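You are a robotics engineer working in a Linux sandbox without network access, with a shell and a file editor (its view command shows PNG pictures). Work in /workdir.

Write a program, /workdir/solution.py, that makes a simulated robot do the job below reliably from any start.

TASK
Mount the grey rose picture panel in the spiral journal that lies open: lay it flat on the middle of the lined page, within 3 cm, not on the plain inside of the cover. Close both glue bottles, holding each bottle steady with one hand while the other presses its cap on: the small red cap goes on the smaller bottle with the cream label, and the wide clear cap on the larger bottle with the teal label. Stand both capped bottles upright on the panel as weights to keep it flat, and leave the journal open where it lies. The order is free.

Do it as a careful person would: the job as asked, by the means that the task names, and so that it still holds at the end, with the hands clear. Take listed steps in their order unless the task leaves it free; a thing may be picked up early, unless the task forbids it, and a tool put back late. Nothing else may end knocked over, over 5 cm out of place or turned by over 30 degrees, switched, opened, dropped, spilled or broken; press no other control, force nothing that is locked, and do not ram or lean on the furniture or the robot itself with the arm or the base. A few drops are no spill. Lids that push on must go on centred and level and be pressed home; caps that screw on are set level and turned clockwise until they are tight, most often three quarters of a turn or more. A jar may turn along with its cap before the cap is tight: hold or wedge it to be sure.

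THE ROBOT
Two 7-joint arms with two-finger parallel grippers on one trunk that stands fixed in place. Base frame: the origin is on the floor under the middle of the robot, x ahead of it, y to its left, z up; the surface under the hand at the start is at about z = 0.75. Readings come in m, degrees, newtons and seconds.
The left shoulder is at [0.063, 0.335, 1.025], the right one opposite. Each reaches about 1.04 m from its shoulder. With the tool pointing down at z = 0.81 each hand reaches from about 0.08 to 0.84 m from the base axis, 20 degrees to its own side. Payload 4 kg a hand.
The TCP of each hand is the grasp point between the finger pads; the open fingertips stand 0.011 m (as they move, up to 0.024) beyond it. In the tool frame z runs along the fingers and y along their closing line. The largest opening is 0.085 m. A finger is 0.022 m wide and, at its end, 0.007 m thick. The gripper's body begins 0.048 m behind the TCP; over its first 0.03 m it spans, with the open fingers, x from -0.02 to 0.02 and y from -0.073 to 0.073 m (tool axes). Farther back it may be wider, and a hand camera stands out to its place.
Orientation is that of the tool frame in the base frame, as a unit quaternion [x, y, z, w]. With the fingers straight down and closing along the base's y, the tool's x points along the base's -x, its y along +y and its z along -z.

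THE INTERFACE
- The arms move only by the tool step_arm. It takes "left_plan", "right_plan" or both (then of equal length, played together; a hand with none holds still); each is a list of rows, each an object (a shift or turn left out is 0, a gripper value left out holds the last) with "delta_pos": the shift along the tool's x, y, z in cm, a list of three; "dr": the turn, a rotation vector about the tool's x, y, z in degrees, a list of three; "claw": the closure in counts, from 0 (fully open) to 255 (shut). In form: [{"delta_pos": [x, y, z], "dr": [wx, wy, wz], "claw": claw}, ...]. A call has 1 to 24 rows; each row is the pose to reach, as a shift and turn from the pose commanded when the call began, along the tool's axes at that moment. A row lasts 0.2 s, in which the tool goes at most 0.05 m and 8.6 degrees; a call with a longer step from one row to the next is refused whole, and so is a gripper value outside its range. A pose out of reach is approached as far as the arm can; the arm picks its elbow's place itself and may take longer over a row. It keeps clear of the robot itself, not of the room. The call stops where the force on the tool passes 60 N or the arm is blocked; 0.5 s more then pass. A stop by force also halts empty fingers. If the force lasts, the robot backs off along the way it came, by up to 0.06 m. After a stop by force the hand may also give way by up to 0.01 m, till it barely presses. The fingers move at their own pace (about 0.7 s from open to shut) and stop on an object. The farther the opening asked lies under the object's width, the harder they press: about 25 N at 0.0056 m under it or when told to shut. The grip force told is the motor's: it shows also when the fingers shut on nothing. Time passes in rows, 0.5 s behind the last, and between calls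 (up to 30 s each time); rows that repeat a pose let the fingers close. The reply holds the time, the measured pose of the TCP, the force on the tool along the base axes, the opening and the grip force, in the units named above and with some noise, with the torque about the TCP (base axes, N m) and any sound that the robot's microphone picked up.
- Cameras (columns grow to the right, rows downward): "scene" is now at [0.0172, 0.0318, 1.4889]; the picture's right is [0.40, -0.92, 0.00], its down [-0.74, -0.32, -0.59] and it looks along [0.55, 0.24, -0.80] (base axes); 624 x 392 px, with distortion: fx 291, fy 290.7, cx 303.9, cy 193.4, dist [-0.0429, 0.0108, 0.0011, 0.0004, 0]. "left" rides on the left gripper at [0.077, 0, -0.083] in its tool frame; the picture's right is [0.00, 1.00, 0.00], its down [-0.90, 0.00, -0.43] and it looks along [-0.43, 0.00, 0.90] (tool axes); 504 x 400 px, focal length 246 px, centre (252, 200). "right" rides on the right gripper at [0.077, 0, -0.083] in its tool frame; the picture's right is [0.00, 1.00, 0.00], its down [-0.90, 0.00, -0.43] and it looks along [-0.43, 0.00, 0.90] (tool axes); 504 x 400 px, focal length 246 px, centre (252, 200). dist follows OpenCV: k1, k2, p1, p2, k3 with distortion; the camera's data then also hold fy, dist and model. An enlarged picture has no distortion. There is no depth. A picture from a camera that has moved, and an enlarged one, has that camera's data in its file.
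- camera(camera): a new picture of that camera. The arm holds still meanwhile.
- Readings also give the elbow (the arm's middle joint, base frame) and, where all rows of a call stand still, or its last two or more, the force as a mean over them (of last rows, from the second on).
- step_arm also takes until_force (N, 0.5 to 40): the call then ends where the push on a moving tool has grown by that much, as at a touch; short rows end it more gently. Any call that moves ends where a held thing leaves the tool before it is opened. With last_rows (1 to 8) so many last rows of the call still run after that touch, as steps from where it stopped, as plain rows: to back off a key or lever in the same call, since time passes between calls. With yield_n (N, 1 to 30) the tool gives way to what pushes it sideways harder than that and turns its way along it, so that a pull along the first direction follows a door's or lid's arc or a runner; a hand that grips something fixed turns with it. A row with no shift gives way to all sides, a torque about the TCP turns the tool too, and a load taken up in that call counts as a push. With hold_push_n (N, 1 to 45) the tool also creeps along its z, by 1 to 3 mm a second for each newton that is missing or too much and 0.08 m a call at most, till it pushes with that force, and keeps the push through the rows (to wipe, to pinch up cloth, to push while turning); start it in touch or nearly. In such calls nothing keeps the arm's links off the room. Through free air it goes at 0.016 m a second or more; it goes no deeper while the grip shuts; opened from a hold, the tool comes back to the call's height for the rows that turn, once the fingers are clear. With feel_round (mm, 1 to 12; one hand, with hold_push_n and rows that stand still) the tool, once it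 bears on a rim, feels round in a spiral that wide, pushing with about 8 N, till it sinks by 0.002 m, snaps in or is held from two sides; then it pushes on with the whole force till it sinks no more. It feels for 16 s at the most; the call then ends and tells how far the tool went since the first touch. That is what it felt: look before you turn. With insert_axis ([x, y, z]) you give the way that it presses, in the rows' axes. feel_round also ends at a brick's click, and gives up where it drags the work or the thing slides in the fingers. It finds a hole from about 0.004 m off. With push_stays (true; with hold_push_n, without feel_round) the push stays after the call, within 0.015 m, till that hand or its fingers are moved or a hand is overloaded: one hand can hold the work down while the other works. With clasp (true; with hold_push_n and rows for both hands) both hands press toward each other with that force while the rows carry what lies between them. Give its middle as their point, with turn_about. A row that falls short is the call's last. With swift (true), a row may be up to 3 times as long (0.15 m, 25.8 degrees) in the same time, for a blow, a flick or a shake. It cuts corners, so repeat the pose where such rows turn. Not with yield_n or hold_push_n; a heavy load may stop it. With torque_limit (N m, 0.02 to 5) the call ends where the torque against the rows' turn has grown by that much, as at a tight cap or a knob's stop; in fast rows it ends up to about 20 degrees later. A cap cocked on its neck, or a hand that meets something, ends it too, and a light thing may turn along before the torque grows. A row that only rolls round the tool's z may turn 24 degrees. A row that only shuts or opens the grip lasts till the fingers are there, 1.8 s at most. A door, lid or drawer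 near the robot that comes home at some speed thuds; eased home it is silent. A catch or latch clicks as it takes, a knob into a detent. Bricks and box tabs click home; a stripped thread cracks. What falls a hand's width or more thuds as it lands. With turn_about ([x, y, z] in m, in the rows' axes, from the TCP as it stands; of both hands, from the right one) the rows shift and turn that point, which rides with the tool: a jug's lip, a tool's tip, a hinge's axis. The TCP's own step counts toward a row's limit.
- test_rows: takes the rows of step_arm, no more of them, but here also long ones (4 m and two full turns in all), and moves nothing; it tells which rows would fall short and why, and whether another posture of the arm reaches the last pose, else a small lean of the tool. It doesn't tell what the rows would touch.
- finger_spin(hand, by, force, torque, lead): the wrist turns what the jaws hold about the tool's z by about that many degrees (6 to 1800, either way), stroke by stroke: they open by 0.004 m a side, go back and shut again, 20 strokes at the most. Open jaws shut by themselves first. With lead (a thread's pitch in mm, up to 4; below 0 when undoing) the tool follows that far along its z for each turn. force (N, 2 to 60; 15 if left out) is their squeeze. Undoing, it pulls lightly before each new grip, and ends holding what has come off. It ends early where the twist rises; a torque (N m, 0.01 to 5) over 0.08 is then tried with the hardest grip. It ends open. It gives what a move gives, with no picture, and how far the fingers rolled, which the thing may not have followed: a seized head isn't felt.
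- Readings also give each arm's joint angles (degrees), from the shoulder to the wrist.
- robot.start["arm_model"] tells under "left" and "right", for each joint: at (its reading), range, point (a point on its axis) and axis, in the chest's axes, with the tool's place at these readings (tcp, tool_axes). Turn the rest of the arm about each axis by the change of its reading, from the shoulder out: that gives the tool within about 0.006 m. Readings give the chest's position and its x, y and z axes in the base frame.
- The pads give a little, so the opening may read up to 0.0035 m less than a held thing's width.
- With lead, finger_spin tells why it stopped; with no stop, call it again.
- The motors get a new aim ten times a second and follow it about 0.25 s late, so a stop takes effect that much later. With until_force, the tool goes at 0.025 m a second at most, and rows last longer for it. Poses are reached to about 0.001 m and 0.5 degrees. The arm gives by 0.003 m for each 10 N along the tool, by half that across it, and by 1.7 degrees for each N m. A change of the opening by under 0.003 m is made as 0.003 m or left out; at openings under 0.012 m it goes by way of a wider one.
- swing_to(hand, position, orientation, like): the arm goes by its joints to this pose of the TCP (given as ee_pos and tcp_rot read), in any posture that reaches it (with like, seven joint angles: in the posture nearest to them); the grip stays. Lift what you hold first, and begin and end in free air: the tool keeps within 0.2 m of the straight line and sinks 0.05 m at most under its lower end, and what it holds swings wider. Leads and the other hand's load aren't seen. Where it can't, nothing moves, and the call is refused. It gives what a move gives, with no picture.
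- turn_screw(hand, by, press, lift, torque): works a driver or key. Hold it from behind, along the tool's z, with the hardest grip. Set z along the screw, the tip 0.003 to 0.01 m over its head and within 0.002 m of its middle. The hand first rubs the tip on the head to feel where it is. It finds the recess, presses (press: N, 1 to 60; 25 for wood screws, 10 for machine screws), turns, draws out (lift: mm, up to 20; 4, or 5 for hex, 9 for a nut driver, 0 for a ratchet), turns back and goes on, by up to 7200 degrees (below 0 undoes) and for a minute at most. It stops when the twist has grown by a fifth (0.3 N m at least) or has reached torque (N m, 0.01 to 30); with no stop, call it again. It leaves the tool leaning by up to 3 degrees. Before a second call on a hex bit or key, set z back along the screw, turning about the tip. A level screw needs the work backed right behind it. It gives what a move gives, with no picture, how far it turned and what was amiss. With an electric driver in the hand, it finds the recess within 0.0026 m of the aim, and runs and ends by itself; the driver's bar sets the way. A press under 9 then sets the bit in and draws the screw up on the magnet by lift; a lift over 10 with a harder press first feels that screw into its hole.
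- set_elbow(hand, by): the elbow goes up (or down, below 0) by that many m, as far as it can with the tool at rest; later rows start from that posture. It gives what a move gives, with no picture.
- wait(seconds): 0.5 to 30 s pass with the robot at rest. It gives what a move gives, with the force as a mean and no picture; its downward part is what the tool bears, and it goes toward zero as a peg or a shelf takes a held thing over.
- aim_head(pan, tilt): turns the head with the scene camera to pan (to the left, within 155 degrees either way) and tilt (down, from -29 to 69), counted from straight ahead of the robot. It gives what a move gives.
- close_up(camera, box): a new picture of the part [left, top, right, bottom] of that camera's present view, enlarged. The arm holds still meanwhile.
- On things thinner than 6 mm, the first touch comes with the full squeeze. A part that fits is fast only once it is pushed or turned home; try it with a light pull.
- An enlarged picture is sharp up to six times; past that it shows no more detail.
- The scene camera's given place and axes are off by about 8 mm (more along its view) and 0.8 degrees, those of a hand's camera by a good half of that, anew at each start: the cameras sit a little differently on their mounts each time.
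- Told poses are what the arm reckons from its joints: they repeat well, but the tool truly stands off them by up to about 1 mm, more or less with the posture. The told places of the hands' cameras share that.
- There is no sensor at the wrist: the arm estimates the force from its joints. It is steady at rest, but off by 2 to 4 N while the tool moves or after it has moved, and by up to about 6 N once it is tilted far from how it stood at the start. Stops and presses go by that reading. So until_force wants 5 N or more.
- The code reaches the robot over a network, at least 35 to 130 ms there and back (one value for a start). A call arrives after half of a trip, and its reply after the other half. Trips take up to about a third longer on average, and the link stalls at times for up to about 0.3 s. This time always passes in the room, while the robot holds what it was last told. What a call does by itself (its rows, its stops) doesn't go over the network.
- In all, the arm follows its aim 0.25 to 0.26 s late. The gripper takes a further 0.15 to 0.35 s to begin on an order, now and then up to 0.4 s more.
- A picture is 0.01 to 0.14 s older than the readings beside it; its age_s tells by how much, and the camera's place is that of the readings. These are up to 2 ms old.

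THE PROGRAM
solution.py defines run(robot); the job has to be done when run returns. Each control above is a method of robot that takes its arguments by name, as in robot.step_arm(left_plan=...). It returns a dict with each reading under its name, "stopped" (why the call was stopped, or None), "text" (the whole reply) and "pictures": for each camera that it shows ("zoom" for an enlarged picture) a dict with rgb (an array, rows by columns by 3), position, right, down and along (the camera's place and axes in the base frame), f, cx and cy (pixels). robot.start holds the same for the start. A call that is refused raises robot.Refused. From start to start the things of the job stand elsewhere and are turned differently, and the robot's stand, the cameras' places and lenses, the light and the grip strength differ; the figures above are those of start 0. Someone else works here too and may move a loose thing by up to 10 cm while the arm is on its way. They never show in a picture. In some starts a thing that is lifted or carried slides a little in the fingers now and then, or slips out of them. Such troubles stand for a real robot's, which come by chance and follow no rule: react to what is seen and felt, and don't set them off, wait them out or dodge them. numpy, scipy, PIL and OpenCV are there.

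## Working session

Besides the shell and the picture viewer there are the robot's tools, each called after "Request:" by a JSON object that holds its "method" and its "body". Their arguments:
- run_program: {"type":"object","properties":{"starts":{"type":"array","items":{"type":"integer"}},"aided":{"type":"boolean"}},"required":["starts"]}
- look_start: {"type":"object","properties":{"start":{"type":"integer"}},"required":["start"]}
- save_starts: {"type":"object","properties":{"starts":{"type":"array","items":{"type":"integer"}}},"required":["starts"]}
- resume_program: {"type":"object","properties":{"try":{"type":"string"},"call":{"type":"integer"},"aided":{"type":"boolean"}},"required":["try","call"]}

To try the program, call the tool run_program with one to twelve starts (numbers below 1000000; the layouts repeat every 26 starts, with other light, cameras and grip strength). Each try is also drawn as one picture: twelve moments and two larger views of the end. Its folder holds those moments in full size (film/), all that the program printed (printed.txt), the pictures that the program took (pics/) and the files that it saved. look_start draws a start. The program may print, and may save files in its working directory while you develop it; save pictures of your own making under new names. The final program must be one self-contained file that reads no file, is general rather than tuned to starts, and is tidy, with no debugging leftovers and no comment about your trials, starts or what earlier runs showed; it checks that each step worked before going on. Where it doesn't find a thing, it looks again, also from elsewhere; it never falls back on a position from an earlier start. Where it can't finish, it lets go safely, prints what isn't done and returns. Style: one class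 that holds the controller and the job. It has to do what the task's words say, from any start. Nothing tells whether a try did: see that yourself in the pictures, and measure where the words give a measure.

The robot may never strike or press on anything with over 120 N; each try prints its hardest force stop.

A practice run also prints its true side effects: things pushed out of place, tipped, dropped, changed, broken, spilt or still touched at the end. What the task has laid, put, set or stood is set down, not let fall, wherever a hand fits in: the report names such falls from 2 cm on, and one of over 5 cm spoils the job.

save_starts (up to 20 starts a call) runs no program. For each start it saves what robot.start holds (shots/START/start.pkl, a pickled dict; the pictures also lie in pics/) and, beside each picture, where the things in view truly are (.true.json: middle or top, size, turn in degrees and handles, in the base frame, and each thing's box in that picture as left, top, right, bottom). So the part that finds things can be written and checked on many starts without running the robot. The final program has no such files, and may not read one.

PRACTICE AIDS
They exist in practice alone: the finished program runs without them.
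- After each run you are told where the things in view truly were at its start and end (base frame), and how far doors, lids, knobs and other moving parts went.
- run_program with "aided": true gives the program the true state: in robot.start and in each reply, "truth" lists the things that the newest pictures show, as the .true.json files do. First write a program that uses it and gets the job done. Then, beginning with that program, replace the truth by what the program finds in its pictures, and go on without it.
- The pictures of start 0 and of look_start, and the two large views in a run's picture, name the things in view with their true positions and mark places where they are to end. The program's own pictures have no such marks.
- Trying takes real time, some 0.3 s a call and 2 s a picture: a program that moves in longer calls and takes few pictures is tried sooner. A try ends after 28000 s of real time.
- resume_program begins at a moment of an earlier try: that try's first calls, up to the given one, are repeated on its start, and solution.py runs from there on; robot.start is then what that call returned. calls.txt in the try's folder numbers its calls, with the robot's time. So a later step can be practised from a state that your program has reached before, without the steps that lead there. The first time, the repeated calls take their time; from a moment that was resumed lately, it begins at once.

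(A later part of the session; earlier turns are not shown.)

Request:
{"method": "run_program", "body": {"starts": [0,1,2,3,4,5,6,7,8,9,10,11], "aided": true}}

```text
start 0: the program ran to its end; ended at 4 s after 9 calls; force stops 0; side effects: none; picture: runs/009_start0/film.png
truly, at the start (base frame, m): rose picture panel middle [0.479, -0.063, 0.751], turned -90.0 degrees; first chipboard page of the brown journal middle [0.41, 0.302, 0.765], turned to -0.0 degrees (shut 0.0, open 180.0); paper glue bottle middle [0.842, 0.072, 0.806], turned -89.0 degrees; tacky glue bottle middle [0.653, 0.118, 0.815], turned -111.0 degrees; second chipboard page of the brown journal middle [0.411, 0.302, 0.762], turned to -0.0 degrees (shut 0.0, open 180.0); third chipboard page of the brown journal middle [0.411, 0.302, 0.76], turned to -0.0 degrees (shut 0.0, open 180.0); fourth chipboard page of the brown journal middle [0.41, 0.302, 0.758], turned to -0.0 degrees (shut 0.0, open 180.0); fifth chipboard page of the brown journal middle [0.411, 0.302, 0.756], turned to -0.0 degrees (shut 0.0, open 180.0); sixth chipboard page of the brown journal middle [0.411, 0.302, 0.753], turned to -0.0 degrees (shut 0.0, open 180.0); brown spiral journal middle [0.412, 0.31, 0.761], turned -102.0 degrees; brown journal cover middle [0.442, 0.451, 0.751], turned to 180.0 degrees (shut 0.0, open 180.0); ivory paper rosebud middle [0.706, 0.324, 0.757], turned -12.0 degrees; clear glue cap middle [0.52, 0.15, 0.767], turned -90.0 degrees; small pale pink paper rose middle [0.716, 0.299, 0.759], turned 89.0 degrees; small pale pink paper rose middle [0.728, 0.328, 0.759], turned -120.0 degrees; bone folder middle [0.595, -0.083, 0.752], turned 82.0 degrees
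truly, at the end (base frame, m): rose picture panel middle [0.479, -0.063, 0.751], turned -90.0 degrees; first chipboard page of the brown journal middle [0.41, 0.302, 0.765], turned to -0.0 degrees (shut 0.0, open 180.0); paper glue bottle middle [0.842, 0.072, 0.806], turned -89.0 degrees; tacky glue bottle middle [0.653, 0.118, 0.815], turned -111.0 degrees; clear glue cap middle [0.52, 0.15, 0.767], turned -90.0 degrees; pencil middle [0.575, -0.27, 0.754], turned -87.0 degrees; lamp shade middle [0.942, 0.135, 1.064], turned to 0.0 degrees (shut -35.0, open 20.0); small pale pink paper rose middle [0.716, 0.299, 0.759], turned 89.0 degrees; bone folder middle [0.595, -0.083, 0.752], turned 82.0 degrees; ivory paper rosebud middle [0.706, 0.324, 0.757], turned -12.0 degrees; small pale pink paper rose middle [0.75, 0.288, 0.759], turned 96.0 degrees; small pale pink paper rose middle [0.728, 0.328, 0.759], turned -120.0 degrees; pale pink paper rosebud middle [0.739, 0.308, 0.758], turned 155.0 degrees; eraser middle [0.7, -0.085, 0.756], turned -70.0 degrees; small pale pink paper rose middle [0.747, 0.338, 0.764], turned 119.0 degrees; second chipboard page of the brown journal middle [0.411, 0.302, 0.762], turned to -0.0 degrees (shut 0.0, open 180.0)
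truly, parts that move: first chipboard page of the brown journal turns from 0 (shut) to 180 (open) degrees: -0 at the start, -0 to -0 on the way, -0 at the end; second chipboard page of the brown journal turns from 0 (shut) to 180 (open) degrees: -0 at the start, -0 to -0 on the way, -0 at the end; third chipboard page of the brown journal turns from 0 (shut) to 180 (open) degrees: -0 at the start, -0 to -0 on the way, -0 at the end; fourth chipboard page of the brown journal turns from 0 (shut) to 180 (open) degrees: -0 at the start, -0 to -0 on the way, -0 at the end; fifth chipboard page of the brown journal turns from 0 (shut) to 180 (open) degrees: -0 at the start, -0 to -0 on the way, -0 at the end; sixth chipboard page of the brown journal turns from 0 (shut) to 180 (open) degrees: -0 at the start, -0 to -0 on the way, -0 at the end; brown journal cover turns from 0 (shut) to 180 (open) degrees: 180 at the start, 180 to 180 on the way, 180 at the end; lamp shade turns from -35 (shut) to 20 (open) degrees: 0 at the start, 0 to 0 on the way, 0 at the end
t_top_z': [0.75, 0.751]}, {'name': 'first chipboard page of the brown journal', 'centre': [0.41, 0.302, 0.765], 'handles': [[0.395, 0.231, 0.765]], 'moves': 'turns', 'axis': [-0.98, 0.21, 0.0], 'pivot': [0.426, 0.375, 0.759], 'now': -0.0, 'shut_open': [0.0, 180.0]}, {'name': 'paper glue bottle', 'centre': [0.842, 0.072, 0.806], 'size': [0.034, 0.034, 0.113], 'yaw': -89.0, 'tilt': 0, 'foot_top_z': [0.75, 0.863]}, {'name': 'tacky glue bottle', 'centre': [0.653, 0.118, 0.815], 'size': [0.042, 0.042, 0.131], 'yaw': -111.0, 'tilt': 0, 'foot_top_z': [0.75, 0.881]}, {'name': 'clear glue cap', 'centre': [0.52, 0.15, 0.767], 'size': [0.029, 0.031, 0.034], 'yaw': -90.0, 'tilt': 0, 'foot_top_z': [0.75, 0.784]}, {'name': 'pencil',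 'centre': [0.575, -0.27, 0.754], 'size': [0.172, 0.008, 0.008], 'yaw': -87.0, 'tilt': 0, 'foot_top_z': [0.75, 0.758]}, {'name': 'lamp shade', 'centre': [0.942, 0.135, 1.064], 'moves': 'turns', 'axis': [0.0, -1.0, 0.0], 'pivot': [0.98, 0.154, 1.126], 'now': 0.0, 'shut_open': [-35.0, 20.0]}, {'name': 'small pale pink paper rose', 'centre': [0.716, 0.299, 0.759], 'size': [0.027, 0.027, 0.014], 'yaw': 89.0, 'tilt': 0, 'foot_top_z': [0.752, 0.766]}, {'name': 'bone folder', 'centre': [0.595, -0.083, 0.752], 'size': [0.17, 0.022, 0.005], 'yaw': 82.0, 'tilt': 0, 'foot_top_z': [0.75, 0.755]}, {'name': 'ivory paper rosebud', 'centre': [0.706, 0.324, 0.757], 'size': [0.02, 0.019, 0.01], 'yaw': -12.0, 'tilt': 0, 'foot_top_z': [0.752, 0.762]}, {'name': 'small pale pink paper rose', 'centre': [0.75, 0.288, 0.759], 'size': [0.026, 0.026, 0.013], 'yaw': 96.0, 'tilt': 0, 'foot_top_z': [0.752, 0.765]}, {'name': 'small pale pink paper rose', 'centre': [0.728, 0.328, 0.759], 'size': [0.027, 0.026, 0.014], 'yaw': -120.0, 'tilt': 0, 'foot_top_z': [0.752, 0.766]}, {'name': 'pale pink paper rosebud', 'centre': [0.739, 0.308, 0.758], 'size': [0.02, 0.019, 0.011], 'yaw': 155.0, 'tilt': 0, 'foot_top_z': [0.752, 0.763]}, {'name': 'eraser', 'centre': [0.7, -0.085, 0.756], 'size': [0.062, 0.022, 0.012], 'yaw': -70.0, 'tilt': 0, 'foot_top_z': [0.75, 0.762]}, {'name': 'small pale pink paper rose', 'centre': [0.747, 0.338, 0.764], 'size': [0.025, 0.027, 0.013], 'yaw': 119.0, 'tilt': 100, 'foot_top_z': [0.745, 0.783]}, {'name': 'second chipboard page of the brown journal', 'centre': [0.411, 0.302, 0.762], 'handles': [[0.395, 0.231, 0.762]], 'moves': 'turns', 'axis': [-0.98, 0.21, 0.0], 'pivot': [0.426, 0.375, 0.759], 'now': -0.0, 'shut_open': [0.0, 180.0]}], 'pictures': {}}

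start 1: the program ran to its end; ended at 4 s after 9 calls; force stops 0; side effects: none; picture: runs/009_start1/film.png
truly, at the start (base frame, m): rose picture panel middle [0.413, -0.356, 0.751], turned -90.0 degrees; first chipboard page of the brown journal middle [0.41, 0.252, 0.765], turned to -0.0 degrees (shut 0.0, open 180.0); paper glue bottle middle [0.471, -0.006, 0.806], turned 94.0 degrees; tacky glue bottle middle [0.786, -0.007, 0.815], turned 12.0 degrees; pencil middle [0.575, -0.32, 0.754], turned -87.0 degrees; clear glue cap middle [0.52, 0.1, 0.767], turned -90.0 degrees; bone folder middle [0.595, -0.133, 0.752], turned 82.0 degrees; second chipboard page of the brown journal middle [0.411, 0.252, 0.762], turned to -0.0 degrees (shut 0.0, open 180.0); fourth chipboard page of the brown journal middle [0.41, 0.252, 0.758], turned to -0.0 degrees (shut 0.0, open 180.0); brown spiral journal middle [0.412, 0.26, 0.761], turned -102.0 degrees; eraser middle [0.7, -0.135, 0.756], turned -70.0 degrees
truly, at the end (base frame, m): rose picture panel middle [0.413, -0.356, 0.751], turned -90.0 degrees; first chipboard page of the brown journal middle [0.41, 0.252, 0.765], turned to -0.0 degrees (shut 0.0, open 180.0); paper glue bottle middle [0.471, -0.006, 0.806], turned 94.0 degrees; tacky glue bottle middle [0.786, -0.007, 0.815], turned 12.0 degrees; bone folder middle [0.595, -0.133, 0.752], turned 82.0 degrees; pencil middle [0.575, -0.32, 0.754], turned -87.0 degrees; clear glue cap middle [0.52, 0.1, 0.767], turned -90.0 degrees; small pale pink paper rose middle [0.716, 0.249, 0.759], turned 89.0 degrees; ivory paper rosebud middle [0.706, 0.274, 0.757], turned -12.0 degrees; eraser middle [0.7, -0.135, 0.756], turned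 -70.0 degrees; small pale pink paper rose middle [0.728, 0.278, 0.759], turned -120.0 degrees; pale pink paper rosebud middle [0.739, 0.258, 0.758], turned 155.0 degrees; small pale pink paper rose middle [0.75, 0.238, 0.759], turned 96.0 degrees; small pale pink paper rose middle [0.747, 0.288, 0.764], turned 119.0 degrees; lamp shade middle [0.942, 0.085, 1.064], turned to 0.0 degrees (shut -35.0, open 20.0); medium pale pink paper rose middle [0.76, 0.266, 0.76], turned -117.0 degrees
truly, parts that move: first chipboard page of the brown journal turns from 0 (shut) to 180 (open) degrees: -0 at the start, -0 to -0 on the way, -0 at the end; second chipboard page of the brown journal turns from 0 (shut) to 180 (open) degrees: -0 at the start, -0 to -0 on the way, -0 at the end; fourth chipboard page of the brown journal turns from 0 (shut) to 180 (open) degrees: -0 at the start, -0 to -0 on the way, -0 at the end; brown journal cover turns from 0 (shut) to 180 (open) degrees: 180 at the start, 180 to 180 on the way, 180 at the end; third chipboard page of the brown journal turns from 0 (shut) to 180 (open) degrees: -0 at the start, -0 to -0 on the way, -0 at the end; fifth chipboard page of the brown journal turns from 0 (shut) to 180 (open) degrees: -0 at the start, -0 to -0 on the way, -0 at the end; sixth chipboard page of the brown journal turns from 0 (shut) to 180 (open) degrees: -0 at the start, -0 to -0 on the way, -0 at the end; lamp shade turns from -35 (shut) to 20 (open) degrees: 0 at the start, 0 to 0 on the way, 0 at the end
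': [0.413, -0.356, 0.751], 'size': [0.106, 0.14, 0.001], 'yaw': -90.0, 'tilt': 0, 'foot_top_z': [0.75, 0.751]}, {'name': 'first chipboard page of the brown journal', 'centre': [0.41, 0.252, 0.765], 'handles': [[0.395, 0.181, 0.765]], 'moves': 'turns', 'axis': [-0.98, 0.21, 0.0], 'pivot': [0.426, 0.325, 0.759], 'now': -0.0, 'shut_open': [0.0, 180.0]}, {'name': 'paper glue bottle', 'centre': [0.471, -0.006, 0.806], 'size': [0.034, 0.034, 0.113], 'yaw': 94.0, 'tilt': 0, 'foot_top_z': [0.75, 0.863]}, {'name': 'tacky glue bottle', 'centre': [0.786, -0.007, 0.815], 'size': [0.042, 0.042, 0.131], 'yaw': 12.0, 'tilt': 0, 'foot_top_z': [0.75, 0.881]}, {'name': 'bone folder', 'centre': [0.595, -0.133, 0.752], 'size': [0.17, 0.022, 0.005], 'yaw': 82.0, 'tilt': 0, 'foot_top_z': [0.75, 0.755]}, {'name': 'pencil', 'centre': [0.575, -0.32, 0.754], 'size': [0.172, 0.008, 0.008], 'yaw': -87.0, 'tilt': 0, 'foot_top_z': [0.75, 0.758]}, {'name': 'clear glue cap', 'centre': [0.52, 0.1, 0.767], 'size': [0.029, 0.031, 0.034], 'yaw': -90.0, 'tilt': 0, 'foot_top_z': [0.75, 0.784]}, {'name': 'small pale pink paper rose', 'centre': [0.716, 0.249, 0.759], 'size': [0.027, 0.027, 0.014], 'yaw': 89.0, 'tilt': 0, 'foot_top_z': [0.752, 0.766]}, {'name': 'ivory paper rosebud', 'centre': [0.706, 0.274, 0.757], 'size': [0.02, 0.019, 0.01], 'yaw': -12.0, 'tilt': 0, 'foot_top_z': [0.752, 0.762]}, {'name': 'eraser', 'centre': [0.7, -0.135, 0.756], 'size': [0.062, 0.022, 0.012], 'yaw': -70.0, 'tilt': 0, 'foot_top_z': [0.75, 0.762]}, {'name': 'small pale pink paper rose', 'centre': [0.728, 0.278, 0.759], 'size': [0.027, 0.026, 0.014], 'yaw': -120.0, 'tilt': 0, 'foot_top_z': [0.752, 0.766]}, {'name': 'pale pink paper rosebud', 'centre': [0.739, 0.258, 0.758], 'size': [0.02, 0.019, 0.011], 'yaw': 155.0, 'tilt': 0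, 'foot_top_z': [0.752, 0.763]}, {'name': 'small pale pink paper rose', 'centre': [0.75, 0.238, 0.759], 'size': [0.026, 0.026, 0.013], 'yaw': 96.0, 'tilt': 0, 'foot_top_z': [0.752, 0.765]}, {'name': 'small pale pink paper rose', 'centre': [0.747, 0.288, 0.764], 'size': [0.025, 0.027, 0.013], 'yaw': 119.0, 'tilt': 100, 'foot_top_z': [0.745, 0.783]}, {'name': 'lamp shade', 'centre': [0.942, 0.085, 1.064], 'moves': 'turns', 'axis': [0.0, -1.0, 0.0], 'pivot': [0.98, 0.104, 1.126], 'now': 0.0, 'shut_open': [-35.0, 20.0]}, {'name': 'medium pale pink paper rose', 'centre': [0.76, 0.266, 0.76], 'size': [0.028, 0.029, 0.015], 'yaw': -117.0, 'tilt': 0, 'foot_top_z': [0.752, 0.767]}], 'pictures': {}}

start 2: the program ran to its end; ended at 4 s after 9 calls; force stops 0; side effects: none; picture: runs/009_start2/film.png
truly, at the start (base frame, m): rose picture panel middle [0.351, -0.224, 0.751], turned -90.0 degrees; first chipboard page of the brown journal middle [0.41, 0.252, 0.765], turned to -0.0 degrees (shut 0.0, open 180.0); paper glue bottle middle [0.836, 0.084, 0.806], turned 103.0 degrees; tacky glue bottle middle [0.55, -0.05, 0.815], turned 179.0 degrees; pencil middle [0.575, -0.32, 0.754], turned -87.0 degrees; bone folder middle [0.595, -0.133, 0.752], turned 82.0 degrees; clear glue cap middle [0.52, 0.1, 0.767], turned -90.0 degrees; second chipboard page of the brown journal middle [0.411, 0.252, 0.762], turned to -0.0 degrees (shut 0.0, open 180.0); eraser middle [0.7, -0.135, 0.756], turned -70.0 degrees; fourth chipboard page of the brown journal middle [0.41, 0.252, 0.758], turned to -0.0 degrees (shut 0.0, open 180.0); brown spiral journal middle [0.412, 0.26, 0.761], turned -102.0 degrees; brown journal cover middle [0.442, 0.401, 0.751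], turned to 180.0 degrees (shut 0.0, open 180.0); hot glue gun middle [0.854, -0.216, 0.77], turned 90.0 degrees; glue gun trigger middle [0.849, -0.212, 0.77], slid to -0.0 (shut 0.0, open 0.012)
truly, at the end (base frame, m): rose picture panel middle [0.351, -0.224, 0.751], turned -90.0 degrees; first chipboard page of the brown journal middle [0.41, 0.252, 0.765], turned to -0.0 degrees (shut 0.0, open 180.0); paper glue bottle middle [0.836, 0.084, 0.806], turned 103.0 degrees; tacky glue bottle middle [0.55, -0.05, 0.815], turned 179.0 degrees; bone folder middle [0.595, -0.133, 0.752], turned 82.0 degrees; pencil middle [0.575, -0.32, 0.754], turned -87.0 degrees; clear glue cap middle [0.52, 0.1, 0.767], turned -90.0 degrees; small pale pink paper rose middle [0.716, 0.249, 0.759], turned 89.0 degrees; ivory paper rosebud middle [0.706, 0.274, 0.757], turned -12.0 degrees; eraser middle [0.7, -0.135, 0.756], turned -70.0 degrees; small pale pink paper rose middle [0.728, 0.278, 0.759], turned -120.0 degrees; pale pink paper rosebud middle [0.739, 0.258, 0.758], turned 155.0 degrees; small pale pink paper rose middle [0.75, 0.238, 0.759], turned 96.0 degrees; small pale pink paper rose middle [0.747, 0.288, 0.764], turned 119.0 degrees; lamp shade middle [0.942, 0.085, 1.064], turned to 0.0 degrees (shut -35.0, open 20.0); medium pale pink paper rose middle [0.76, 0.266, 0.76], turned -117.0 degrees
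truly, parts that move: first chipboard page of the brown journal turns from 0 (shut) to 180 (open) degrees: -0 at the start, -0 to -0 on the way, -0 at the end; second chipboard page of the brown journal turns from 0 (shut) to 180 (open) degrees: -0 at the start, -0 to -0 on the way, -0 at the end; fourth chipboard page of the brown journal turns from 0 (shut) to 180 (open) degrees: -0 at the start, -0 to -0 on the way, -0 at the end; brown journal cover turns from 0 (shut) to 180 (open) degrees: 180 at the start, 180 to 180 on the way, 180 at the end; glue gun trigger slides from 0 (shut) to 12 (open) mm: -0 at the start, -0 to -0 on the way, -0 at the end; third chipboard page of the brown journal turns from 0 (shut) to 180 (open) degrees: -0 at the start, -0 to -0 on the way, -0 at the end; fifth chipboard page of the brown journal turns from 0 (shut) to 180 (open) degrees: -0 at the start, -0 to -0 on the way, -0 at the end; sixth chipboard page of the brown journal turns from 0 (shut) to 180 (open) degrees: -0 at the start, -0 to -0 on the way, -0 at the end
e': [0.351, -0.224, 0.751], 'size': [0.106, 0.14, 0.001], 'yaw': -90.0, 'tilt': 0, 'foot_top_z': [0.75, 0.751]}, {'name': 'first chipboard page of the brown journal', 'centre': [0.41, 0.252, 0.765], 'handles': [[0.395, 0.181, 0.765]], 'moves': 'turns', 'axis': [-0.98, 0.21, 0.0], 'pivot': [0.426, 0.325, 0.759], 'now': -0.0, 'shut_open': [0.0, 180.0]}, {'name': 'paper glue bottle', 'centre': [0.836, 0.084, 0.806], 'size': [0.034, 0.034, 0.113], 'yaw': 103.0, 'tilt': 0, 'foot_top_z': [0.75, 0.863]}, {'name': 'tacky glue bottle', 'centre': [0.55, -0.05, 0.815], 'size': [0.042, 0.042, 0.131], 'yaw': 179.0, 'tilt': 0, 'foot_top_z': [0.75, 0.881]}, {'name': 'bone folder', 'centre': [0.595, -0.133, 0.752], 'size': [0.17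, 0.022, 0.005], 'yaw': 82.0, 'tilt': 0, 'foot_top_z': [0.75, 0.755]}, {'name': 'pencil', 'centre': [0.575, -0.32, 0.754], 'size': [0.172, 0.008, 0.008], 'yaw': -87.0, 'tilt': 0, 'foot_top_z': [0.75, 0.758]}, {'name': 'clear glue cap', 'centre': [0.52, 0.1, 0.767], 'size': [0.029, 0.031, 0.034], 'yaw': -90.0, 'tilt': 0, 'foot_top_z': [0.75, 0.784]}, {'name': 'small pale pink paper rose', 'centre': [0.716, 0.249, 0.759], 'size': [0.027, 0.027, 0.014], 'yaw': 89.0, 'tilt': 0, 'foot_top_z': [0.752, 0.766]}, {'name': 'ivory paper rosebud', 'centre': [0.706, 0.274, 0.757], 'size': [0.02, 0.019, 0.01], 'yaw': -12.0, 'tilt': 0, 'foot_top_z': [0.752, 0.762]}, {'name': 'eraser', 'centre': [0.7, -0.135, 0.756], 'size': [0.062, 0.022, 0.012], 'yaw': -70.0, 'tilt': 0, 'foot_top_z': [0.75, 0.762]}, {'name': 'small pale pink paper rose', 'centre': [0.728, 0.278, 0.759], 'size': [0.027, 0.026, 0.014], 'yaw': -120.0, 'tilt': 0, 'foot_top_z': [0.752, 0.766]}, {'name': 'pale pink paper rosebud', 'centre': [0.739, 0.258, 0.758], 'size': [0.02, 0.019, 0.011], 'yaw': 155.0, 'tilt': 0, 'foot_top_z': [0.752, 0.763]}, {'name': 'small pale pink paper rose', 'centre': [0.75, 0.238, 0.759], 'size': [0.026, 0.026, 0.013], 'yaw': 96.0, 'tilt': 0, 'foot_top_z': [0.752, 0.765]}, {'name': 'small pale pink paper rose', 'centre': [0.747, 0.288, 0.764], 'size': [0.025, 0.027, 0.013], 'yaw': 119.0, 'tilt': 100, 'foot_top_z': [0.745, 0.783]}, {'name': 'lamp shade', 'centre': [0.942, 0.085, 1.064], 'moves': 'turns', 'axis': [0.0, -1.0, 0.0], 'pivot': [0.98, 0.104, 1.126], 'now': 0.0, 'shut_open': [-35.0, 20.0]}, {'name': 'medium pale pink paper rose', 'centre': [0.76, 0.266, 0.76], 'size': [0.028, 0.029, 0.015], 'yaw': -117.0, 'tilt': 0, 'foot_top_z': [0.752, 0.767]}], 'pictures': {}}

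start 3: the program ran to its end; ended at 4 s after 9 calls; force stops 0; side effects: none; picture: runs/009_start3/film.png
truly, at the start (base frame, m): rose picture panel middle [0.282, -0.124, 0.751], turned -90.0 degrees; first chipboard page of the brown journal middle [0.36, 0.302, 0.765], turned to -0.0 degrees (shut 0.0, open 180.0); paper glue bottle middle [0.439, 0.07, 0.806], turned -138.0 degrees; tacky glue bottle middle [0.482, -0.054, 0.815], turned -106.0 degrees; bone folder middle [0.545, -0.083, 0.752], turned 82.0 degrees; pencil middle [0.525, -0.27, 0.754], turned -87.0 degrees; clear glue cap middle [0.47, 0.15, 0.767], turned -90.0 degrees; eraser middle [0.65, -0.085, 0.756], turned -70.0 degrees; second chipboard page of the brown journal middle [0.361, 0.302, 0.762], turned to -0.0 degrees (shut 0.0, open 180.0); fourth chipboard page of the brown journal middle [0.36, 0.302, 0.758], turned to -0.0 degrees (shut 0.0, open 180.0); brown spiral journal middle [0.362, 0.31, 0.761], turned -102.0 degrees; hot glue gun middle [0.804, -0.166, 0.77], turned 90.0 degrees; glue gun trigger middle [0.799, -0.162, 0.77], slid to -0.0 (shut 0.0, open 0.012); glazed drip tile middle [0.8, -0.15, 0.753], turned -90.0 degrees; brown journal cover middle [0.392, 0.451, 0.751], turned to 180.0 degrees (shut 0.0, open 180.0); small pale pink paper rose middle [0.666, 0.299, 0.759], turned 89.0 degrees
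truly, at the end (base frame, m): rose picture panel middle [0.282, -0.124, 0.751], turned -90.0 degrees; first chipboard page of the brown journal middle [0.36, 0.302, 0.765], turned to -0.0 degrees (shut 0.0, open 180.0); paper glue bottle middle [0.439, 0.07, 0.806], turned -138.0 degrees; tacky glue bottle middle [0.482, -0.054, 0.815], turned -106.0 degrees; lamp shade middle [0.892, 0.135, 1.064], turned to 0.0 degrees (shut -35.0, open 20.0); pencil middle [0.525, -0.27, 0.754], turned -87.0 degrees; small pale pink paper rose middle [0.666, 0.299, 0.759], turned 89.0 degrees; glue gun switch middle [0.765, -0.195, 0.786], slid to 0.0 (shut 0.0, open 0.007); clear glue cap middle [0.47, 0.15, 0.767], turned -90.0 degrees; ivory paper rosebud middle [0.656, 0.324, 0.757], turned -12.0 degrees; small pale pink paper rose middle [0.7, 0.288, 0.759], turned 96.0 degrees; pale pink paper rosebud middle [0.689, 0.308, 0.758], turned 155.0 degrees; small pale pink paper rose middle [0.678, 0.328, 0.759], turned -120.0 degrees; small pale pink paper rose middle [0.697, 0.338, 0.764], turned 119.0 degrees; medium pale pink paper rose middle [0.71, 0.316, 0.76], turned -117.0 degrees; bone folder middle [0.545, -0.083, 0.752], turned 82.0 degrees
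truly, parts that move: first chipboard page of the brown journal turns from 0 (shut) to 180 (open) degrees: -0 at the start, -0 to -0 on the way, -0 at the end; second chipboard page of the brown journal turns from 0 (shut) to 180 (open) degrees: -0 at the start, -0 to -0 on the way, -0 at the end; fourth chipboard page of the brown journal turns from 0 (shut) to 180 (open) degrees: -0 at the start, -0 to -0 on the way, -0 at the end; glue gun trigger slides from 0 (shut) to 12 (open) mm: -0 at the start, -0 to -0 on the way, -0 at the end; brown journal cover turns from 0 (shut) to 180 (open) degrees: 180 at the start, 180 to 180 on the way, 180 at the end; lamp shade turns from -35 (shut) to 20 (open) degrees: 0 at the start, 0 to 0 on the way, 0 at the end; glue gun switch slides from 0 (shut) to 7 (open) mm: 0 at the start, 0 to 0 on the way, 0 at the end
-0.124, 0.751], 'size': [0.106, 0.14, 0.001], 'yaw': -90.0, 'tilt': 0, 'foot_top_z': [0.75, 0.751]}, {'name': 'first chipboard page of the brown journal', 'centre': [0.36, 0.302, 0.765], 'handles': [[0.345, 0.231, 0.765]], 'moves': 'turns', 'axis': [-0.98, 0.21, 0.0], 'pivot': [0.376, 0.375, 0.759], 'now': -0.0, 'shut_open': [0.0, 180.0]}, {'name': 'paper glue bottle', 'centre': [0.439, 0.07, 0.806], 'size': [0.034, 0.034, 0.113], 'yaw': -138.0, 'tilt': 0, 'foot_top_z': [0.75, 0.863]}, {'name': 'tacky glue bottle', 'centre': [0.482, -0.054, 0.815], 'size': [0.042, 0.042, 0.131], 'yaw': -106.0, 'tilt': 0, 'foot_top_z': [0.75, 0.881]}, {'name': 'lamp shade', 'centre': [0.892, 0.135, 1.064], 'moves': 'turns', 'axis': [0.0, -1.0, 0.0], 'pivot': [0.93, 0.154, 1.126], 'now': 0.0, 'shut_open': [-35.0, 20.0]}, {'name': 'pencil', 'centre': [0.525, -0.27, 0.754], 'size': [0.172, 0.008, 0.008], 'yaw': -87.0, 'tilt': 0, 'foot_top_z':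 [0.75, 0.758]}, {'name': 'small pale pink paper rose', 'centre': [0.666, 0.299, 0.759], 'size': [0.027, 0.027, 0.014], 'yaw': 89.0, 'tilt': 0, 'foot_top_z': [0.752, 0.766]}, {'name': 'glue gun switch', 'centre': [0.765, -0.195, 0.786], 'moves': 'slides', 'axis': [0.0, 1.0, 0.0], 'now': 0.0, 'shut_open': [0.0, 0.007]}, {'name': 'clear glue cap', 'centre': [0.47, 0.15, 0.767], 'size': [0.029, 0.031, 0.034], 'yaw': -90.0, 'tilt': 0, 'foot_top_z': [0.75, 0.784]}, {'name': 'ivory paper rosebud', 'centre': [0.656, 0.324, 0.757], 'size': [0.02, 0.019, 0.01], 'yaw': -12.0, 'tilt': 0, 'foot_top_z': [0.752, 0.762]}, {'name': 'small pale pink paper rose', 'centre': [0.7, 0.288, 0.759], 'size': [0.026, 0.026, 0.013], 'yaw': 96.0, 'tilt': 0, 'foot_top_z': [0.752, 0.765]}, {'name': 'pale pink paper rosebud', 'centre': [0.689, 0.308, 0.758], 'size': [0.02, 0.019, 0.011], 'yaw': 155.0, 'tilt': 0, 'foot_top_z': [0.752, 0.763]}, {'name': 'small pale pink paper rose', 'centre': [0.678, 0.328, 0.759], 'size': [0.027, 0.026, 0.014], 'yaw': -120.0, 'tilt': 0, 'foot_top_z': [0.752, 0.766]}, {'name': 'small pale pink paper rose', 'centre': [0.697, 0.338, 0.764], 'size': [0.025, 0.027, 0.013], 'yaw': 119.0, 'tilt': 100, 'foot_top_z': [0.745, 0.783]}, {'name': 'medium pale pink paper rose', 'centre': [0.71, 0.316, 0.76], 'size': [0.028, 0.029, 0.015], 'yaw': -117.0, 'tilt': 0, 'foot_top_z': [0.752, 0.767]}, {'name': 'bone folder', 'centre': [0.545, -0.083, 0.752], 'size': [0.17, 0.022, 0.005], 'yaw': 82.0, 'tilt': 0, 'foot_top_z': [0.75, 0.755]}], 'pictures': {}}

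start 4: the program ran to its end; ended at 4 s after 9 calls; force stops 0; side effects: none; picture: runs/009_start4/film.png
truly, at the start (base frame, m): rose picture panel middle [0.498, -0.148, 0.751], turned -90.0 degrees; first chipboard page of the brown journal middle [0.41, 0.252, 0.765], turned to -0.0 degrees (shut 0.0, open 180.0); paper glue bottle middle [0.433, 0.026, 0.806], turned 30.0 degrees; tacky glue bottle middle [0.604, 0.11, 0.815], turned 9.0 degrees; second chipboard page of the brown journal middle [0.411, 0.252, 0.762], turned to -0.0 degrees (shut 0.0, open 180.0); third chipboard page of the brown journal middle [0.411, 0.252, 0.76], turned to -0.0 degrees (shut 0.0, open 180.0); fourth chipboard page of the brown journal middle [0.41, 0.252, 0.758], turned to -0.0 degrees (shut 0.0, open 180.0); fifth chipboard page of the brown journal middle [0.411, 0.252, 0.756], turned to -0.0 degrees (shut 0.0, open 180.0); clear glue cap middle [0.52, 0.1, 0.767], turned -90.0 degrees; sixth chipboard page of the brown journal middle [0.411, 0.252, 0.753], turned to -0.0 degrees (shut 0.0, open 180.0); brown spiral journal middle [0.412, 0.26, 0.761], turned -102.0 degrees; bone folder middle [0.595, -0.133, 0.752], turned 82.0 degrees; brown journal cover middle [0.442, 0.401, 0.751], turned to 180.0 degrees (shut 0.0, open 180.0); ivory paper rosebud middle [0.706, 0.274, 0.757], turned -12.0 degrees; small pale pink paper rose middle [0.716, 0.249, 0.759], turned 89.0 degrees; pencil middle [0.575, -0.32, 0.754], turned -87.0 degrees
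truly, at the end (base frame, m): rose picture panel middle [0.498, -0.148, 0.751], turned -90.0 degrees; first chipboard page of the brown journal middle [0.41, 0.252, 0.765], turned to -0.0 degrees (shut 0.0, open 180.0); paper glue bottle middle [0.433, 0.026, 0.806], turned 30.0 degrees; tacky glue bottle middle [0.604, 0.11, 0.815], turned 9.0 degrees; bone folder middle [0.595, -0.133, 0.752], turned 82.0 degrees; pencil middle [0.575, -0.32, 0.754], turned -87.0 degrees; clear glue cap middle [0.52, 0.1, 0.767], turned -90.0 degrees; small pale pink paper rose middle [0.716, 0.249, 0.759], turned 89.0 degrees; ivory paper rosebud middle [0.706, 0.274, 0.757], turned -12.0 degrees; eraser middle [0.7, -0.135, 0.756], turned -70.0 degrees; small pale pink paper rose middle [0.728, 0.278, 0.759], turned -120.0 degrees; pale pink paper rosebud middle [0.739, 0.258, 0.758], turned 155.0 degrees; small pale pink paper rose middle [0.75, 0.238, 0.759], turned 96.0 degrees; small pale pink paper rose middle [0.747, 0.288, 0.764], turned 119.0 degrees; lamp shade middle [0.942, 0.085, 1.064], turned to 0.0 degrees (shut -35.0, open 20.0); medium pale pink paper rose middle [0.76, 0.266, 0.76], turned -117.0 degrees
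truly, parts that move: first chipboard page of the brown journal turns from 0 (shut) to 180 (open) degrees: -0 at the start, -0 to -0 on the way, -0 at the end; second chipboard page of the brown journal turns from 0 (shut) to 180 (open) degrees: -0 at the start, -0 to -0 on the way, -0 at the end; third chipboard page of the brown journal turns from 0 (shut) to 180 (open) degrees: -0 at the start, -0 to -0 on the way, -0 at the end; fourth chipboard page of the brown journal turns from 0 (shut) to 180 (open) degrees: -0 at the start, -0 to -0 on the way, -0 at the end; fifth chipboard page of the brown journal turns from 0 (shut) to 180 (open) degrees: -0 at the start, -0 to -0 on the way, -0 at the end; sixth chipboard page of the brown journal turns from 0 (shut) to 180 (open) degrees: -0 at the start, -0 to -0 on the way, -0 at the end; brown journal cover turns from 0 (shut) to 180 (open) degrees: 180 at the start, 180 to 180 on the way, 180 at the end; lamp shade turns from -35 (shut) to 20 (open) degrees: 0 at the start, 0 to 0 on the way, 0 at the end
ntre': [0.498, -0.148, 0.751], 'size': [0.106, 0.14, 0.001], 'yaw': -90.0, 'tilt': 0, 'foot_top_z': [0.75, 0.751]}, {'name': 'first chipboard page of the brown journal', 'centre': [0.41, 0.252, 0.765], 'handles': [[0.395, 0.181, 0.765]], 'moves': 'turns', 'axis': [-0.98, 0.21, 0.0], 'pivot': [0.426, 0.325, 0.759], 'now': -0.0, 'shut_open': [0.0, 180.0]}, {'name': 'paper glue bottle', 'centre': [0.433, 0.026, 0.806], 'size': [0.034, 0.034, 0.113], 'yaw': 30.0, 'tilt': 0, 'foot_top_z': [0.75, 0.863]}, {'name': 'tacky glue bottle', 'centre': [0.604, 0.11, 0.815], 'size': [0.042, 0.042, 0.131], 'yaw': 9.0, 'tilt': 0, 'foot_top_z': [0.75, 0.881]}, {'name': 'bone folder', 'centre': [0.595, -0.133, 0.752], 'size': [0.17,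 0.022, 0.005], 'yaw': 82.0, 'tilt': 0, 'foot_top_z': [0.75, 0.755]}, {'name': 'pencil', 'centre': [0.575, -0.32, 0.754], 'size': [0.172, 0.008, 0.008], 'yaw': -87.0, 'tilt': 0, 'foot_top_z': [0.75, 0.758]}, {'name': 'clear glue cap', 'centre': [0.52, 0.1, 0.767], 'size': [0.029, 0.031, 0.034], 'yaw': -90.0, 'tilt': 0, 'foot_top_z': [0.75, 0.784]}, {'name': 'small pale pink paper rose', 'centre': [0.716, 0.249, 0.759], 'size': [0.027, 0.027, 0.014], 'yaw': 89.0, 'tilt': 0, 'foot_top_z': [0.752, 0.766]}, {'name': 'ivory paper rosebud', 'centre': [0.706, 0.274, 0.757], 'size': [0.02, 0.019, 0.01], 'yaw': -12.0, 'tilt': 0, 'foot_top_z': [0.752, 0.762]}, {'name': 'eraser', 'centre': [0.7, -0.135, 0.756], 'size': [0.062, 0.022, 0.012], 'yaw': -70.0, 'tilt': 0, 'foot_top_z': [0.75, 0.762]}, {'name': 'small pale pink paper rose', 'centre': [0.728, 0.278, 0.759], 'size': [0.027, 0.026, 0.014], 'yaw': -120.0, 'tilt': 0, 'foot_top_z': [0.752, 0.766]}, {'name': 'pale pink paper rosebud', 'centre': [0.739, 0.258, 0.758], 'size': [0.02, 0.019, 0.011], 'yaw': 155.0, 'tilt': 0, 'foot_top_z': [0.752, 0.763]}, {'name': 'small pale pink paper rose', 'centre': [0.75, 0.238, 0.759], 'size': [0.026, 0.026, 0.013], 'yaw': 96.0, 'tilt': 0, 'foot_top_z': [0.752, 0.765]}, {'name': 'small pale pink paper rose', 'centre': [0.747, 0.288, 0.764], 'size': [0.025, 0.027, 0.013], 'yaw': 119.0, 'tilt': 100, 'foot_top_z': [0.745, 0.783]}, {'name': 'lamp shade', 'centre': [0.942, 0.085, 1.064], 'moves': 'turns', 'axis': [0.0, -1.0, 0.0], 'pivot': [0.98, 0.104, 1.126], 'now': 0.0, 'shut_open': [-35.0, 20.0]}, {'name': 'medium pale pink paper rose', 'centre': [0.76, 0.266, 0.76], 'size': [0.028, 0.029, 0.015], 'yaw': -117.0, 'tilt': 0, 'foot_top_z': [0.752, 0.767]}], 'pictures': {}}

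start 5: the program ran to its end; ended at 5 s after 9 calls; force stops 0; side effects: none; picture: runs/009_start5/film.png
truly, at the start (base frame, m): rose picture panel middle [0.416, -0.017, 0.751], turned -90.0 degrees; first chipboard page of the brown journal middle [0.46, 0.302, 0.765], turned to -0.0 degrees (shut 0.0, open 180.0); paper glue bottle middle [0.571, -0.055, 0.806], turned -49.0 degrees; tacky glue bottle middle [0.788, 0.086, 0.815], turned 56.0 degrees; bone folder middle [0.645, -0.083, 0.752], turned 82.0 degrees; pencil middle [0.625, -0.27, 0.754], turned -87.0 degrees; second chipboard page of the brown journal middle [0.461, 0.302, 0.762], turned to -0.0 degrees (shut 0.0, open 180.0); third chipboard page of the brown journal middle [0.461, 0.302, 0.76], turned to -0.0 degrees (shut 0.0, open 180.0); fourth chipboard page of the brown journal middle [0.46, 0.302, 0.758], turned to -0.0 degrees (shut 0.0, open 180.0); fifth chipboard page of the brown journal middle [0.461, 0.302, 0.756], turned to -0.0 degrees (shut 0.0, open 180.0); sixth chipboard page of the brown journal middle [0.461, 0.302, 0.753], turned to -0.0 degrees (shut 0.0, open 180.0); brown spiral journal middle [0.462, 0.31, 0.761], turned -102.0 degrees; eraser middle [0.75, -0.085, 0.756], turned -70.0 degrees; clear glue cap middle [0.57, 0.15, 0.767], turned -90.0 degrees; brown journal cover middle [0.492, 0.451, 0.751], turned to 180.0 degrees (shut 0.0, open 180.0); hot glue gun middle [0.904, -0.166, 0.77], turned 90.0 degrees
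truly, at the end (base frame, m): rose picture panel middle [0.416, -0.017, 0.751], turned -90.0 degrees; first chipboard page of the brown journal middle [0.46, 0.302, 0.765], turned to -0.0 degrees (shut 0.0, open 180.0); paper glue bottle middle [0.571, -0.055, 0.806], turned -49.0 degrees; tacky glue bottle middle [0.788, 0.086, 0.815], turned 56.0 degrees; clear glue cap middle [0.57, 0.15, 0.767], turned -90.0 degrees; pencil middle [0.625, -0.27, 0.754], turned -87.0 degrees; second chipboard page of the brown journal middle [0.461, 0.302, 0.762], turned to -0.0 degrees (shut 0.0, open 180.0); fourth chipboard page of the brown journal middle [0.46, 0.302, 0.758], turned to -0.0 degrees (shut 0.0, open 180.0); bone folder middle [0.645, -0.083, 0.752], turned 82.0 degrees; brown spiral journal middle [0.462, 0.31, 0.761], turned -102.0 degrees; small pale pink paper rose middle [0.766, 0.299, 0.759], turned 89.0 degrees; ivory paper rosebud middle [0.756, 0.324, 0.757], turned -12.0 degrees; eraser middle [0.75, -0.085, 0.756], turned -70.0 degrees; small pale pink paper rose middle [0.778, 0.328, 0.759], turned -120.0 degrees; pale pink paper rosebud middle [0.789, 0.308, 0.758], turned 155.0 degrees; small pale pink paper rose middle [0.8, 0.288, 0.759], turned 96.0 degrees
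truly, parts that move: first chipboard page of the brown journal turns from 0 (shut) to 180 (open) degrees: -0 at the start, -0 to -0 on the way, -0 at the end; second chipboard page of the brown journal turns from 0 (shut) to 180 (open) degrees: -0 at the start, -0 to -0 on the way, -0 at the end; third chipboard page of the brown journal turns from 0 (shut) to 180 (open) degrees: -0 at the start, -0 to -0 on the way, -0 at the end; fourth chipboard page of the brown journal turns from 0 (shut) to 180 (open) degrees: -0 at the start, -0 to -0 on the way, -0 at the end; fifth chipboard page of the brown journal turns from 0 (shut) to 180 (open) degrees: -0 at the start, -0 to -0 on the way, -0 at the end; sixth chipboard page of the brown journal turns from 0 (shut) to 180 (open) degrees: -0 at the start, -0 to -0 on the way, -0 at the end; brown journal cover turns from 0 (shut) to 180 (open) degrees: 180 at the start, 180 to 180 on the way, 180 at the end
the brown journal', 'centre': [0.46, 0.302, 0.765], 'handles': [[0.445, 0.231, 0.765]], 'moves': 'turns', 'axis': [-0.98, 0.21, 0.0], 'pivot': [0.476, 0.375, 0.759], 'now': -0.0, 'shut_open': [0.0, 180.0]}, {'name': 'paper glue bottle', 'centre': [0.571, -0.055, 0.806], 'size': [0.034, 0.034, 0.113], 'yaw': -49.0, 'tilt': 0, 'foot_top_z': [0.75, 0.863]}, {'name': 'tacky glue bottle', 'centre': [0.788, 0.086, 0.815], 'size': [0.042, 0.042, 0.131], 'yaw': 56.0, 'tilt': 0, 'foot_top_z': [0.75, 0.881]}, {'name': 'clear glue cap', 'centre': [0.57, 0.15, 0.767], 'size': [0.029, 0.031, 0.034], 'yaw': -90.0, 'tilt': 0, 'foot_top_z': [0.75, 0.784]}, {'name': 'pencil', 'centre': [0.625, -0.27, 0.754], 'size': [0.172, 0.008, 0.008], 'yaw': -87.0, 'tilt': 0, 'foot_top_z': [0.75, 0.758]}, {'name': 'second chipboard page of the brown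 journal', 'centre': [0.461, 0.302, 0.762], 'handles': [[0.445, 0.231, 0.762]], 'moves': 'turns', 'axis': [-0.98, 0.21, 0.0], 'pivot': [0.476, 0.375, 0.759], 'now': -0.0, 'shut_open': [0.0, 180.0]}, {'name': 'fourth chipboard page of the brown journal', 'centre': [0.46, 0.302, 0.758], 'handles': [[0.445, 0.231, 0.758]], 'moves': 'turns', 'axis': [-0.98, 0.21, 0.0], 'pivot': [0.476, 0.375, 0.759], 'now': -0.0, 'shut_open': [0.0, 180.0]}, {'name': 'bone folder', 'centre': [0.645, -0.083, 0.752], 'size': [0.17, 0.022, 0.005], 'yaw': 82.0, 'tilt': 0, 'foot_top_z': [0.75, 0.755]}, {'name': 'brown spiral journal', 'centre': [0.462, 0.31, 0.761], 'size': [0.171, 0.199, 0.022], 'yaw': -102.0, 'tilt': 0, 'foot_top_z': [0.75, 0.772]}, {'name': 'small pale pink paper rose', 'centre': [0.766, 0.299, 0.759], 'size': [0.027, 0.027, 0.014], 'yaw': 89.0, 'tilt': 0, 'foot_top_z': [0.752, 0.766]}, {'name': 'ivory paper rosebud', 'centre': [0.756, 0.324, 0.757], 'size': [0.02, 0.019, 0.01], 'yaw': -12.0, 'tilt': 0, 'foot_top_z': [0.752, 0.762]}, {'name': 'eraser', 'centre': [0.75, -0.085, 0.756], 'size': [0.062, 0.022, 0.012], 'yaw': -70.0, 'tilt': 0, 'foot_top_z': [0.75, 0.762]}, {'name': 'small pale pink paper rose', 'centre': [0.778, 0.328, 0.759], 'size': [0.027, 0.026, 0.014], 'yaw': -120.0, 'tilt': 0, 'foot_top_z': [0.752, 0.766]}, {'name': 'pale pink paper rosebud', 'centre': [0.789, 0.308, 0.758], 'size': [0.02, 0.019, 0.011], 'yaw': 155.0, 'tilt': 0, 'foot_top_z': [0.752, 0.763]}, {'name': 'small pale pink paper rose', 'centre': [0.8, 0.288, 0.759], 'size': [0.026, 0.026, 0.013], 'yaw': 96.0, 'tilt': 0, 'foot_top_z': [0.752, 0.765]}], 'pictures': {}}

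start 6: the program ran to its end; ended at 4 s after 9 calls; force stops 0; side effects: none; picture: runs/009_start6/film.png
truly, at the start (base frame, m): rose picture panel middle [0.449, -0.083, 0.751], turned -90.0 degrees; first chipboard page of the brown journal middle [0.41, 0.302, 0.765], turned to -0.0 degrees (shut 0.0, open 180.0); paper glue bottle middle [0.79, -0.012, 0.806], turned 32.0 degrees; tacky glue bottle middle [0.809, 0.139, 0.815], turned 100.0 degrees; pencil middle [0.575, -0.27, 0.754], turned -87.0 degrees; bone folder middle [0.595, -0.083, 0.752], turned 82.0 degrees; eraser middle [0.7, -0.085, 0.756], turned -70.0 degrees; second chipboard page of the brown journal middle [0.411, 0.302, 0.762], turned to -0.0 degrees (shut 0.0, open 180.0); third chipboard page of the brown journal middle [0.411, 0.302, 0.76], turned to -0.0 degrees (shut 0.0, open 180.0); fourth chipboard page of the brown journal middle [0.41, 0.302, 0.758], turned to -0.0 degrees (shut 0.0, open 180.0); brown spiral journal middle [0.412, 0.31, 0.761], turned -102.0 degrees; clear glue cap middle [0.52, 0.15, 0.767], turned -90.0 degrees; brown journal cover middle [0.442, 0.451, 0.751], turned to 180.0 degrees (shut 0.0, open 180.0); hot glue gun middle [0.854, -0.166, 0.77], turned 90.0 degrees; ivory paper rosebud middle [0.706, 0.324, 0.757], turned -12.0 degrees; small pale pink paper rose middle [0.716, 0.299, 0.759], turned 89.0 degrees
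truly, at the end (base frame, m): rose picture panel middle [0.449, -0.083, 0.751], turned -90.0 degrees; first chipboard page of the brown journal middle [0.41, 0.302, 0.765], turned to -0.0 degrees (shut 0.0, open 180.0); paper glue bottle middle [0.79, -0.012, 0.806], turned 32.0 degrees; tacky glue bottle middle [0.809, 0.139, 0.815], turned 100.0 degrees; pencil middle [0.575, -0.27, 0.754], turned -87.0 degrees; clear glue cap middle [0.52, 0.15, 0.767], turned -90.0 degrees; lamp shade middle [0.942, 0.135, 1.064], turned to 0.0 degrees (shut -35.0, open 20.0); bone folder middle [0.595, -0.083, 0.752], turned 82.0 degrees; small pale pink paper rose middle [0.716, 0.299, 0.759], turned 89.0 degrees; ivory paper rosebud middle [0.706, 0.324, 0.757], turned -12.0 degrees; small pale pink paper rose middle [0.75, 0.288, 0.759], turned 96.0 degrees; small pale pink paper rose middle [0.728, 0.328, 0.759], turned -120.0 degrees; eraser middle [0.7, -0.085, 0.756], turned -70.0 degrees; pale pink paper rosebud middle [0.739, 0.308, 0.758], turned 155.0 degrees; small pale pink paper rose middle [0.747, 0.338, 0.764], turned 119.0 degrees; second chipboard page of the brown journal middle [0.411, 0.302, 0.762], turned to -0.0 degrees (shut 0.0, open 180.0)
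truly, parts that move: first chipboard page of the brown journal turns from 0 (shut) to 180 (open) degrees: -0 at the start, -0 to -0 on the way, -0 at the end; second chipboard page of the brown journal turns from 0 (shut) to 180 (open) degrees: -0 at the start, -0 to -0 on the way, -0 at the end; third chipboard page of the brown journal turns from 0 (shut) to 180 (open) degrees: -0 at the start, -0 to -0 on the way, -0 at the end; fourth chipboard page of the brown journal turns from 0 (shut) to 180 (open) degrees: -0 at the start, -0 to -0 on the way, -0 at the end; brown journal cover turns from 0 (shut) to 180 (open) degrees: 180 at the start, 180 to 180 on the way, 180 at the end; fifth chipboard page of the brown journal turns from 0 (shut) to 180 (open) degrees: -0 at the start, -0 to -0 on the way, -0 at the end; sixth chipboard page of the brown journal turns from 0 (shut) to 180 (open) degrees: -0 at the start, -0 to -0 on the way, -0 at the end; lamp shade turns from -35 (shut) to 20 (open) degrees: 0 at the start, 0 to 0 on the way, 0 at the end
oot_top_z': [0.75, 0.751]}, {'name': 'first chipboard page of the brown journal', 'centre': [0.41, 0.302, 0.765], 'handles': [[0.395, 0.231, 0.765]], 'moves': 'turns', 'axis': [-0.98, 0.21, 0.0], 'pivot': [0.426, 0.375, 0.759], 'now': -0.0, 'shut_open': [0.0, 180.0]}, {'name': 'paper glue bottle', 'centre': [0.79, -0.012, 0.806], 'size': [0.034, 0.034, 0.113], 'yaw': 32.0, 'tilt': 0, 'foot_top_z': [0.75, 0.863]}, {'name': 'tacky glue bottle', 'centre': [0.809, 0.139, 0.815], 'size': [0.042, 0.042, 0.131], 'yaw': 100.0, 'tilt': 0, 'foot_top_z': [0.75, 0.881]}, {'name': 'pencil', 'centre': [0.575, -0.27, 0.754], 'size': [0.172, 0.008, 0.008], 'yaw': -87.0, 'tilt': 0, 'foot_top_z': [0.75, 0.758]}, {'name': 'clear glue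 cap', 'centre': [0.52, 0.15, 0.767], 'size': [0.029, 0.031, 0.034], 'yaw': -90.0, 'tilt': 0, 'foot_top_z': [0.75, 0.784]}, {'name': 'lamp shade', 'centre': [0.942, 0.135, 1.064], 'moves': 'turns', 'axis': [0.0, -1.0, 0.0], 'pivot': [0.98, 0.154, 1.126], 'now': 0.0, 'shut_open': [-35.0, 20.0]}, {'name': 'bone folder', 'centre': [0.595, -0.083, 0.752], 'size': [0.17, 0.022, 0.005], 'yaw': 82.0, 'tilt': 0, 'foot_top_z': [0.75, 0.755]}, {'name': 'small pale pink paper rose', 'centre': [0.716, 0.299, 0.759], 'size': [0.027, 0.027, 0.014], 'yaw': 89.0, 'tilt': 0, 'foot_top_z': [0.752, 0.766]}, {'name': 'ivory paper rosebud', 'centre': [0.706, 0.324, 0.757], 'size': [0.02, 0.019, 0.01], 'yaw': -12.0, 'tilt': 0, 'foot_top_z': [0.752, 0.762]}, {'name': 'small pale pink paper rose', 'centre': [0.75, 0.288, 0.759], 'size': [0.026, 0.026, 0.013], 'yaw': 96.0, 'tilt': 0, 'foot_top_z': [0.752, 0.765]}, {'name': 'small pale pink paper rose', 'centre': [0.728, 0.328, 0.759], 'size': [0.027, 0.026, 0.014], 'yaw': -120.0, 'tilt': 0, 'foot_top_z': [0.752, 0.766]}, {'name': 'eraser', 'centre': [0.7, -0.085, 0.756], 'size': [0.062, 0.022, 0.012], 'yaw': -70.0, 'tilt': 0, 'foot_top_z': [0.75, 0.762]}, {'name': 'pale pink paper rosebud', 'centre': [0.739, 0.308, 0.758], 'size': [0.02, 0.019, 0.011], 'yaw': 155.0, 'tilt': 0, 'foot_top_z': [0.752, 0.763]}, {'name': 'small pale pink paper rose', 'centre': [0.747, 0.338, 0.764], 'size': [0.025, 0.027, 0.013], 'yaw': 119.0, 'tilt': 100, 'foot_top_z': [0.745, 0.783]}, {'name': 'second chipboard page of the brown journal', 'centre': [0.411, 0.302, 0.762], 'handles': [[0.395, 0.231, 0.762]], 'moves': 'turns', 'axis': [-0.98, 0.21, 0.0], 'pivot': [0.426, 0.375, 0.759], 'now': -0.0, 'shut_open': [0.0, 180.0]}], 'pictures': {}}

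start 7: the program ran to its end; ended at 4 s after 9 calls; force stops 0; side effects: none; picture: runs/009_start7/film.png
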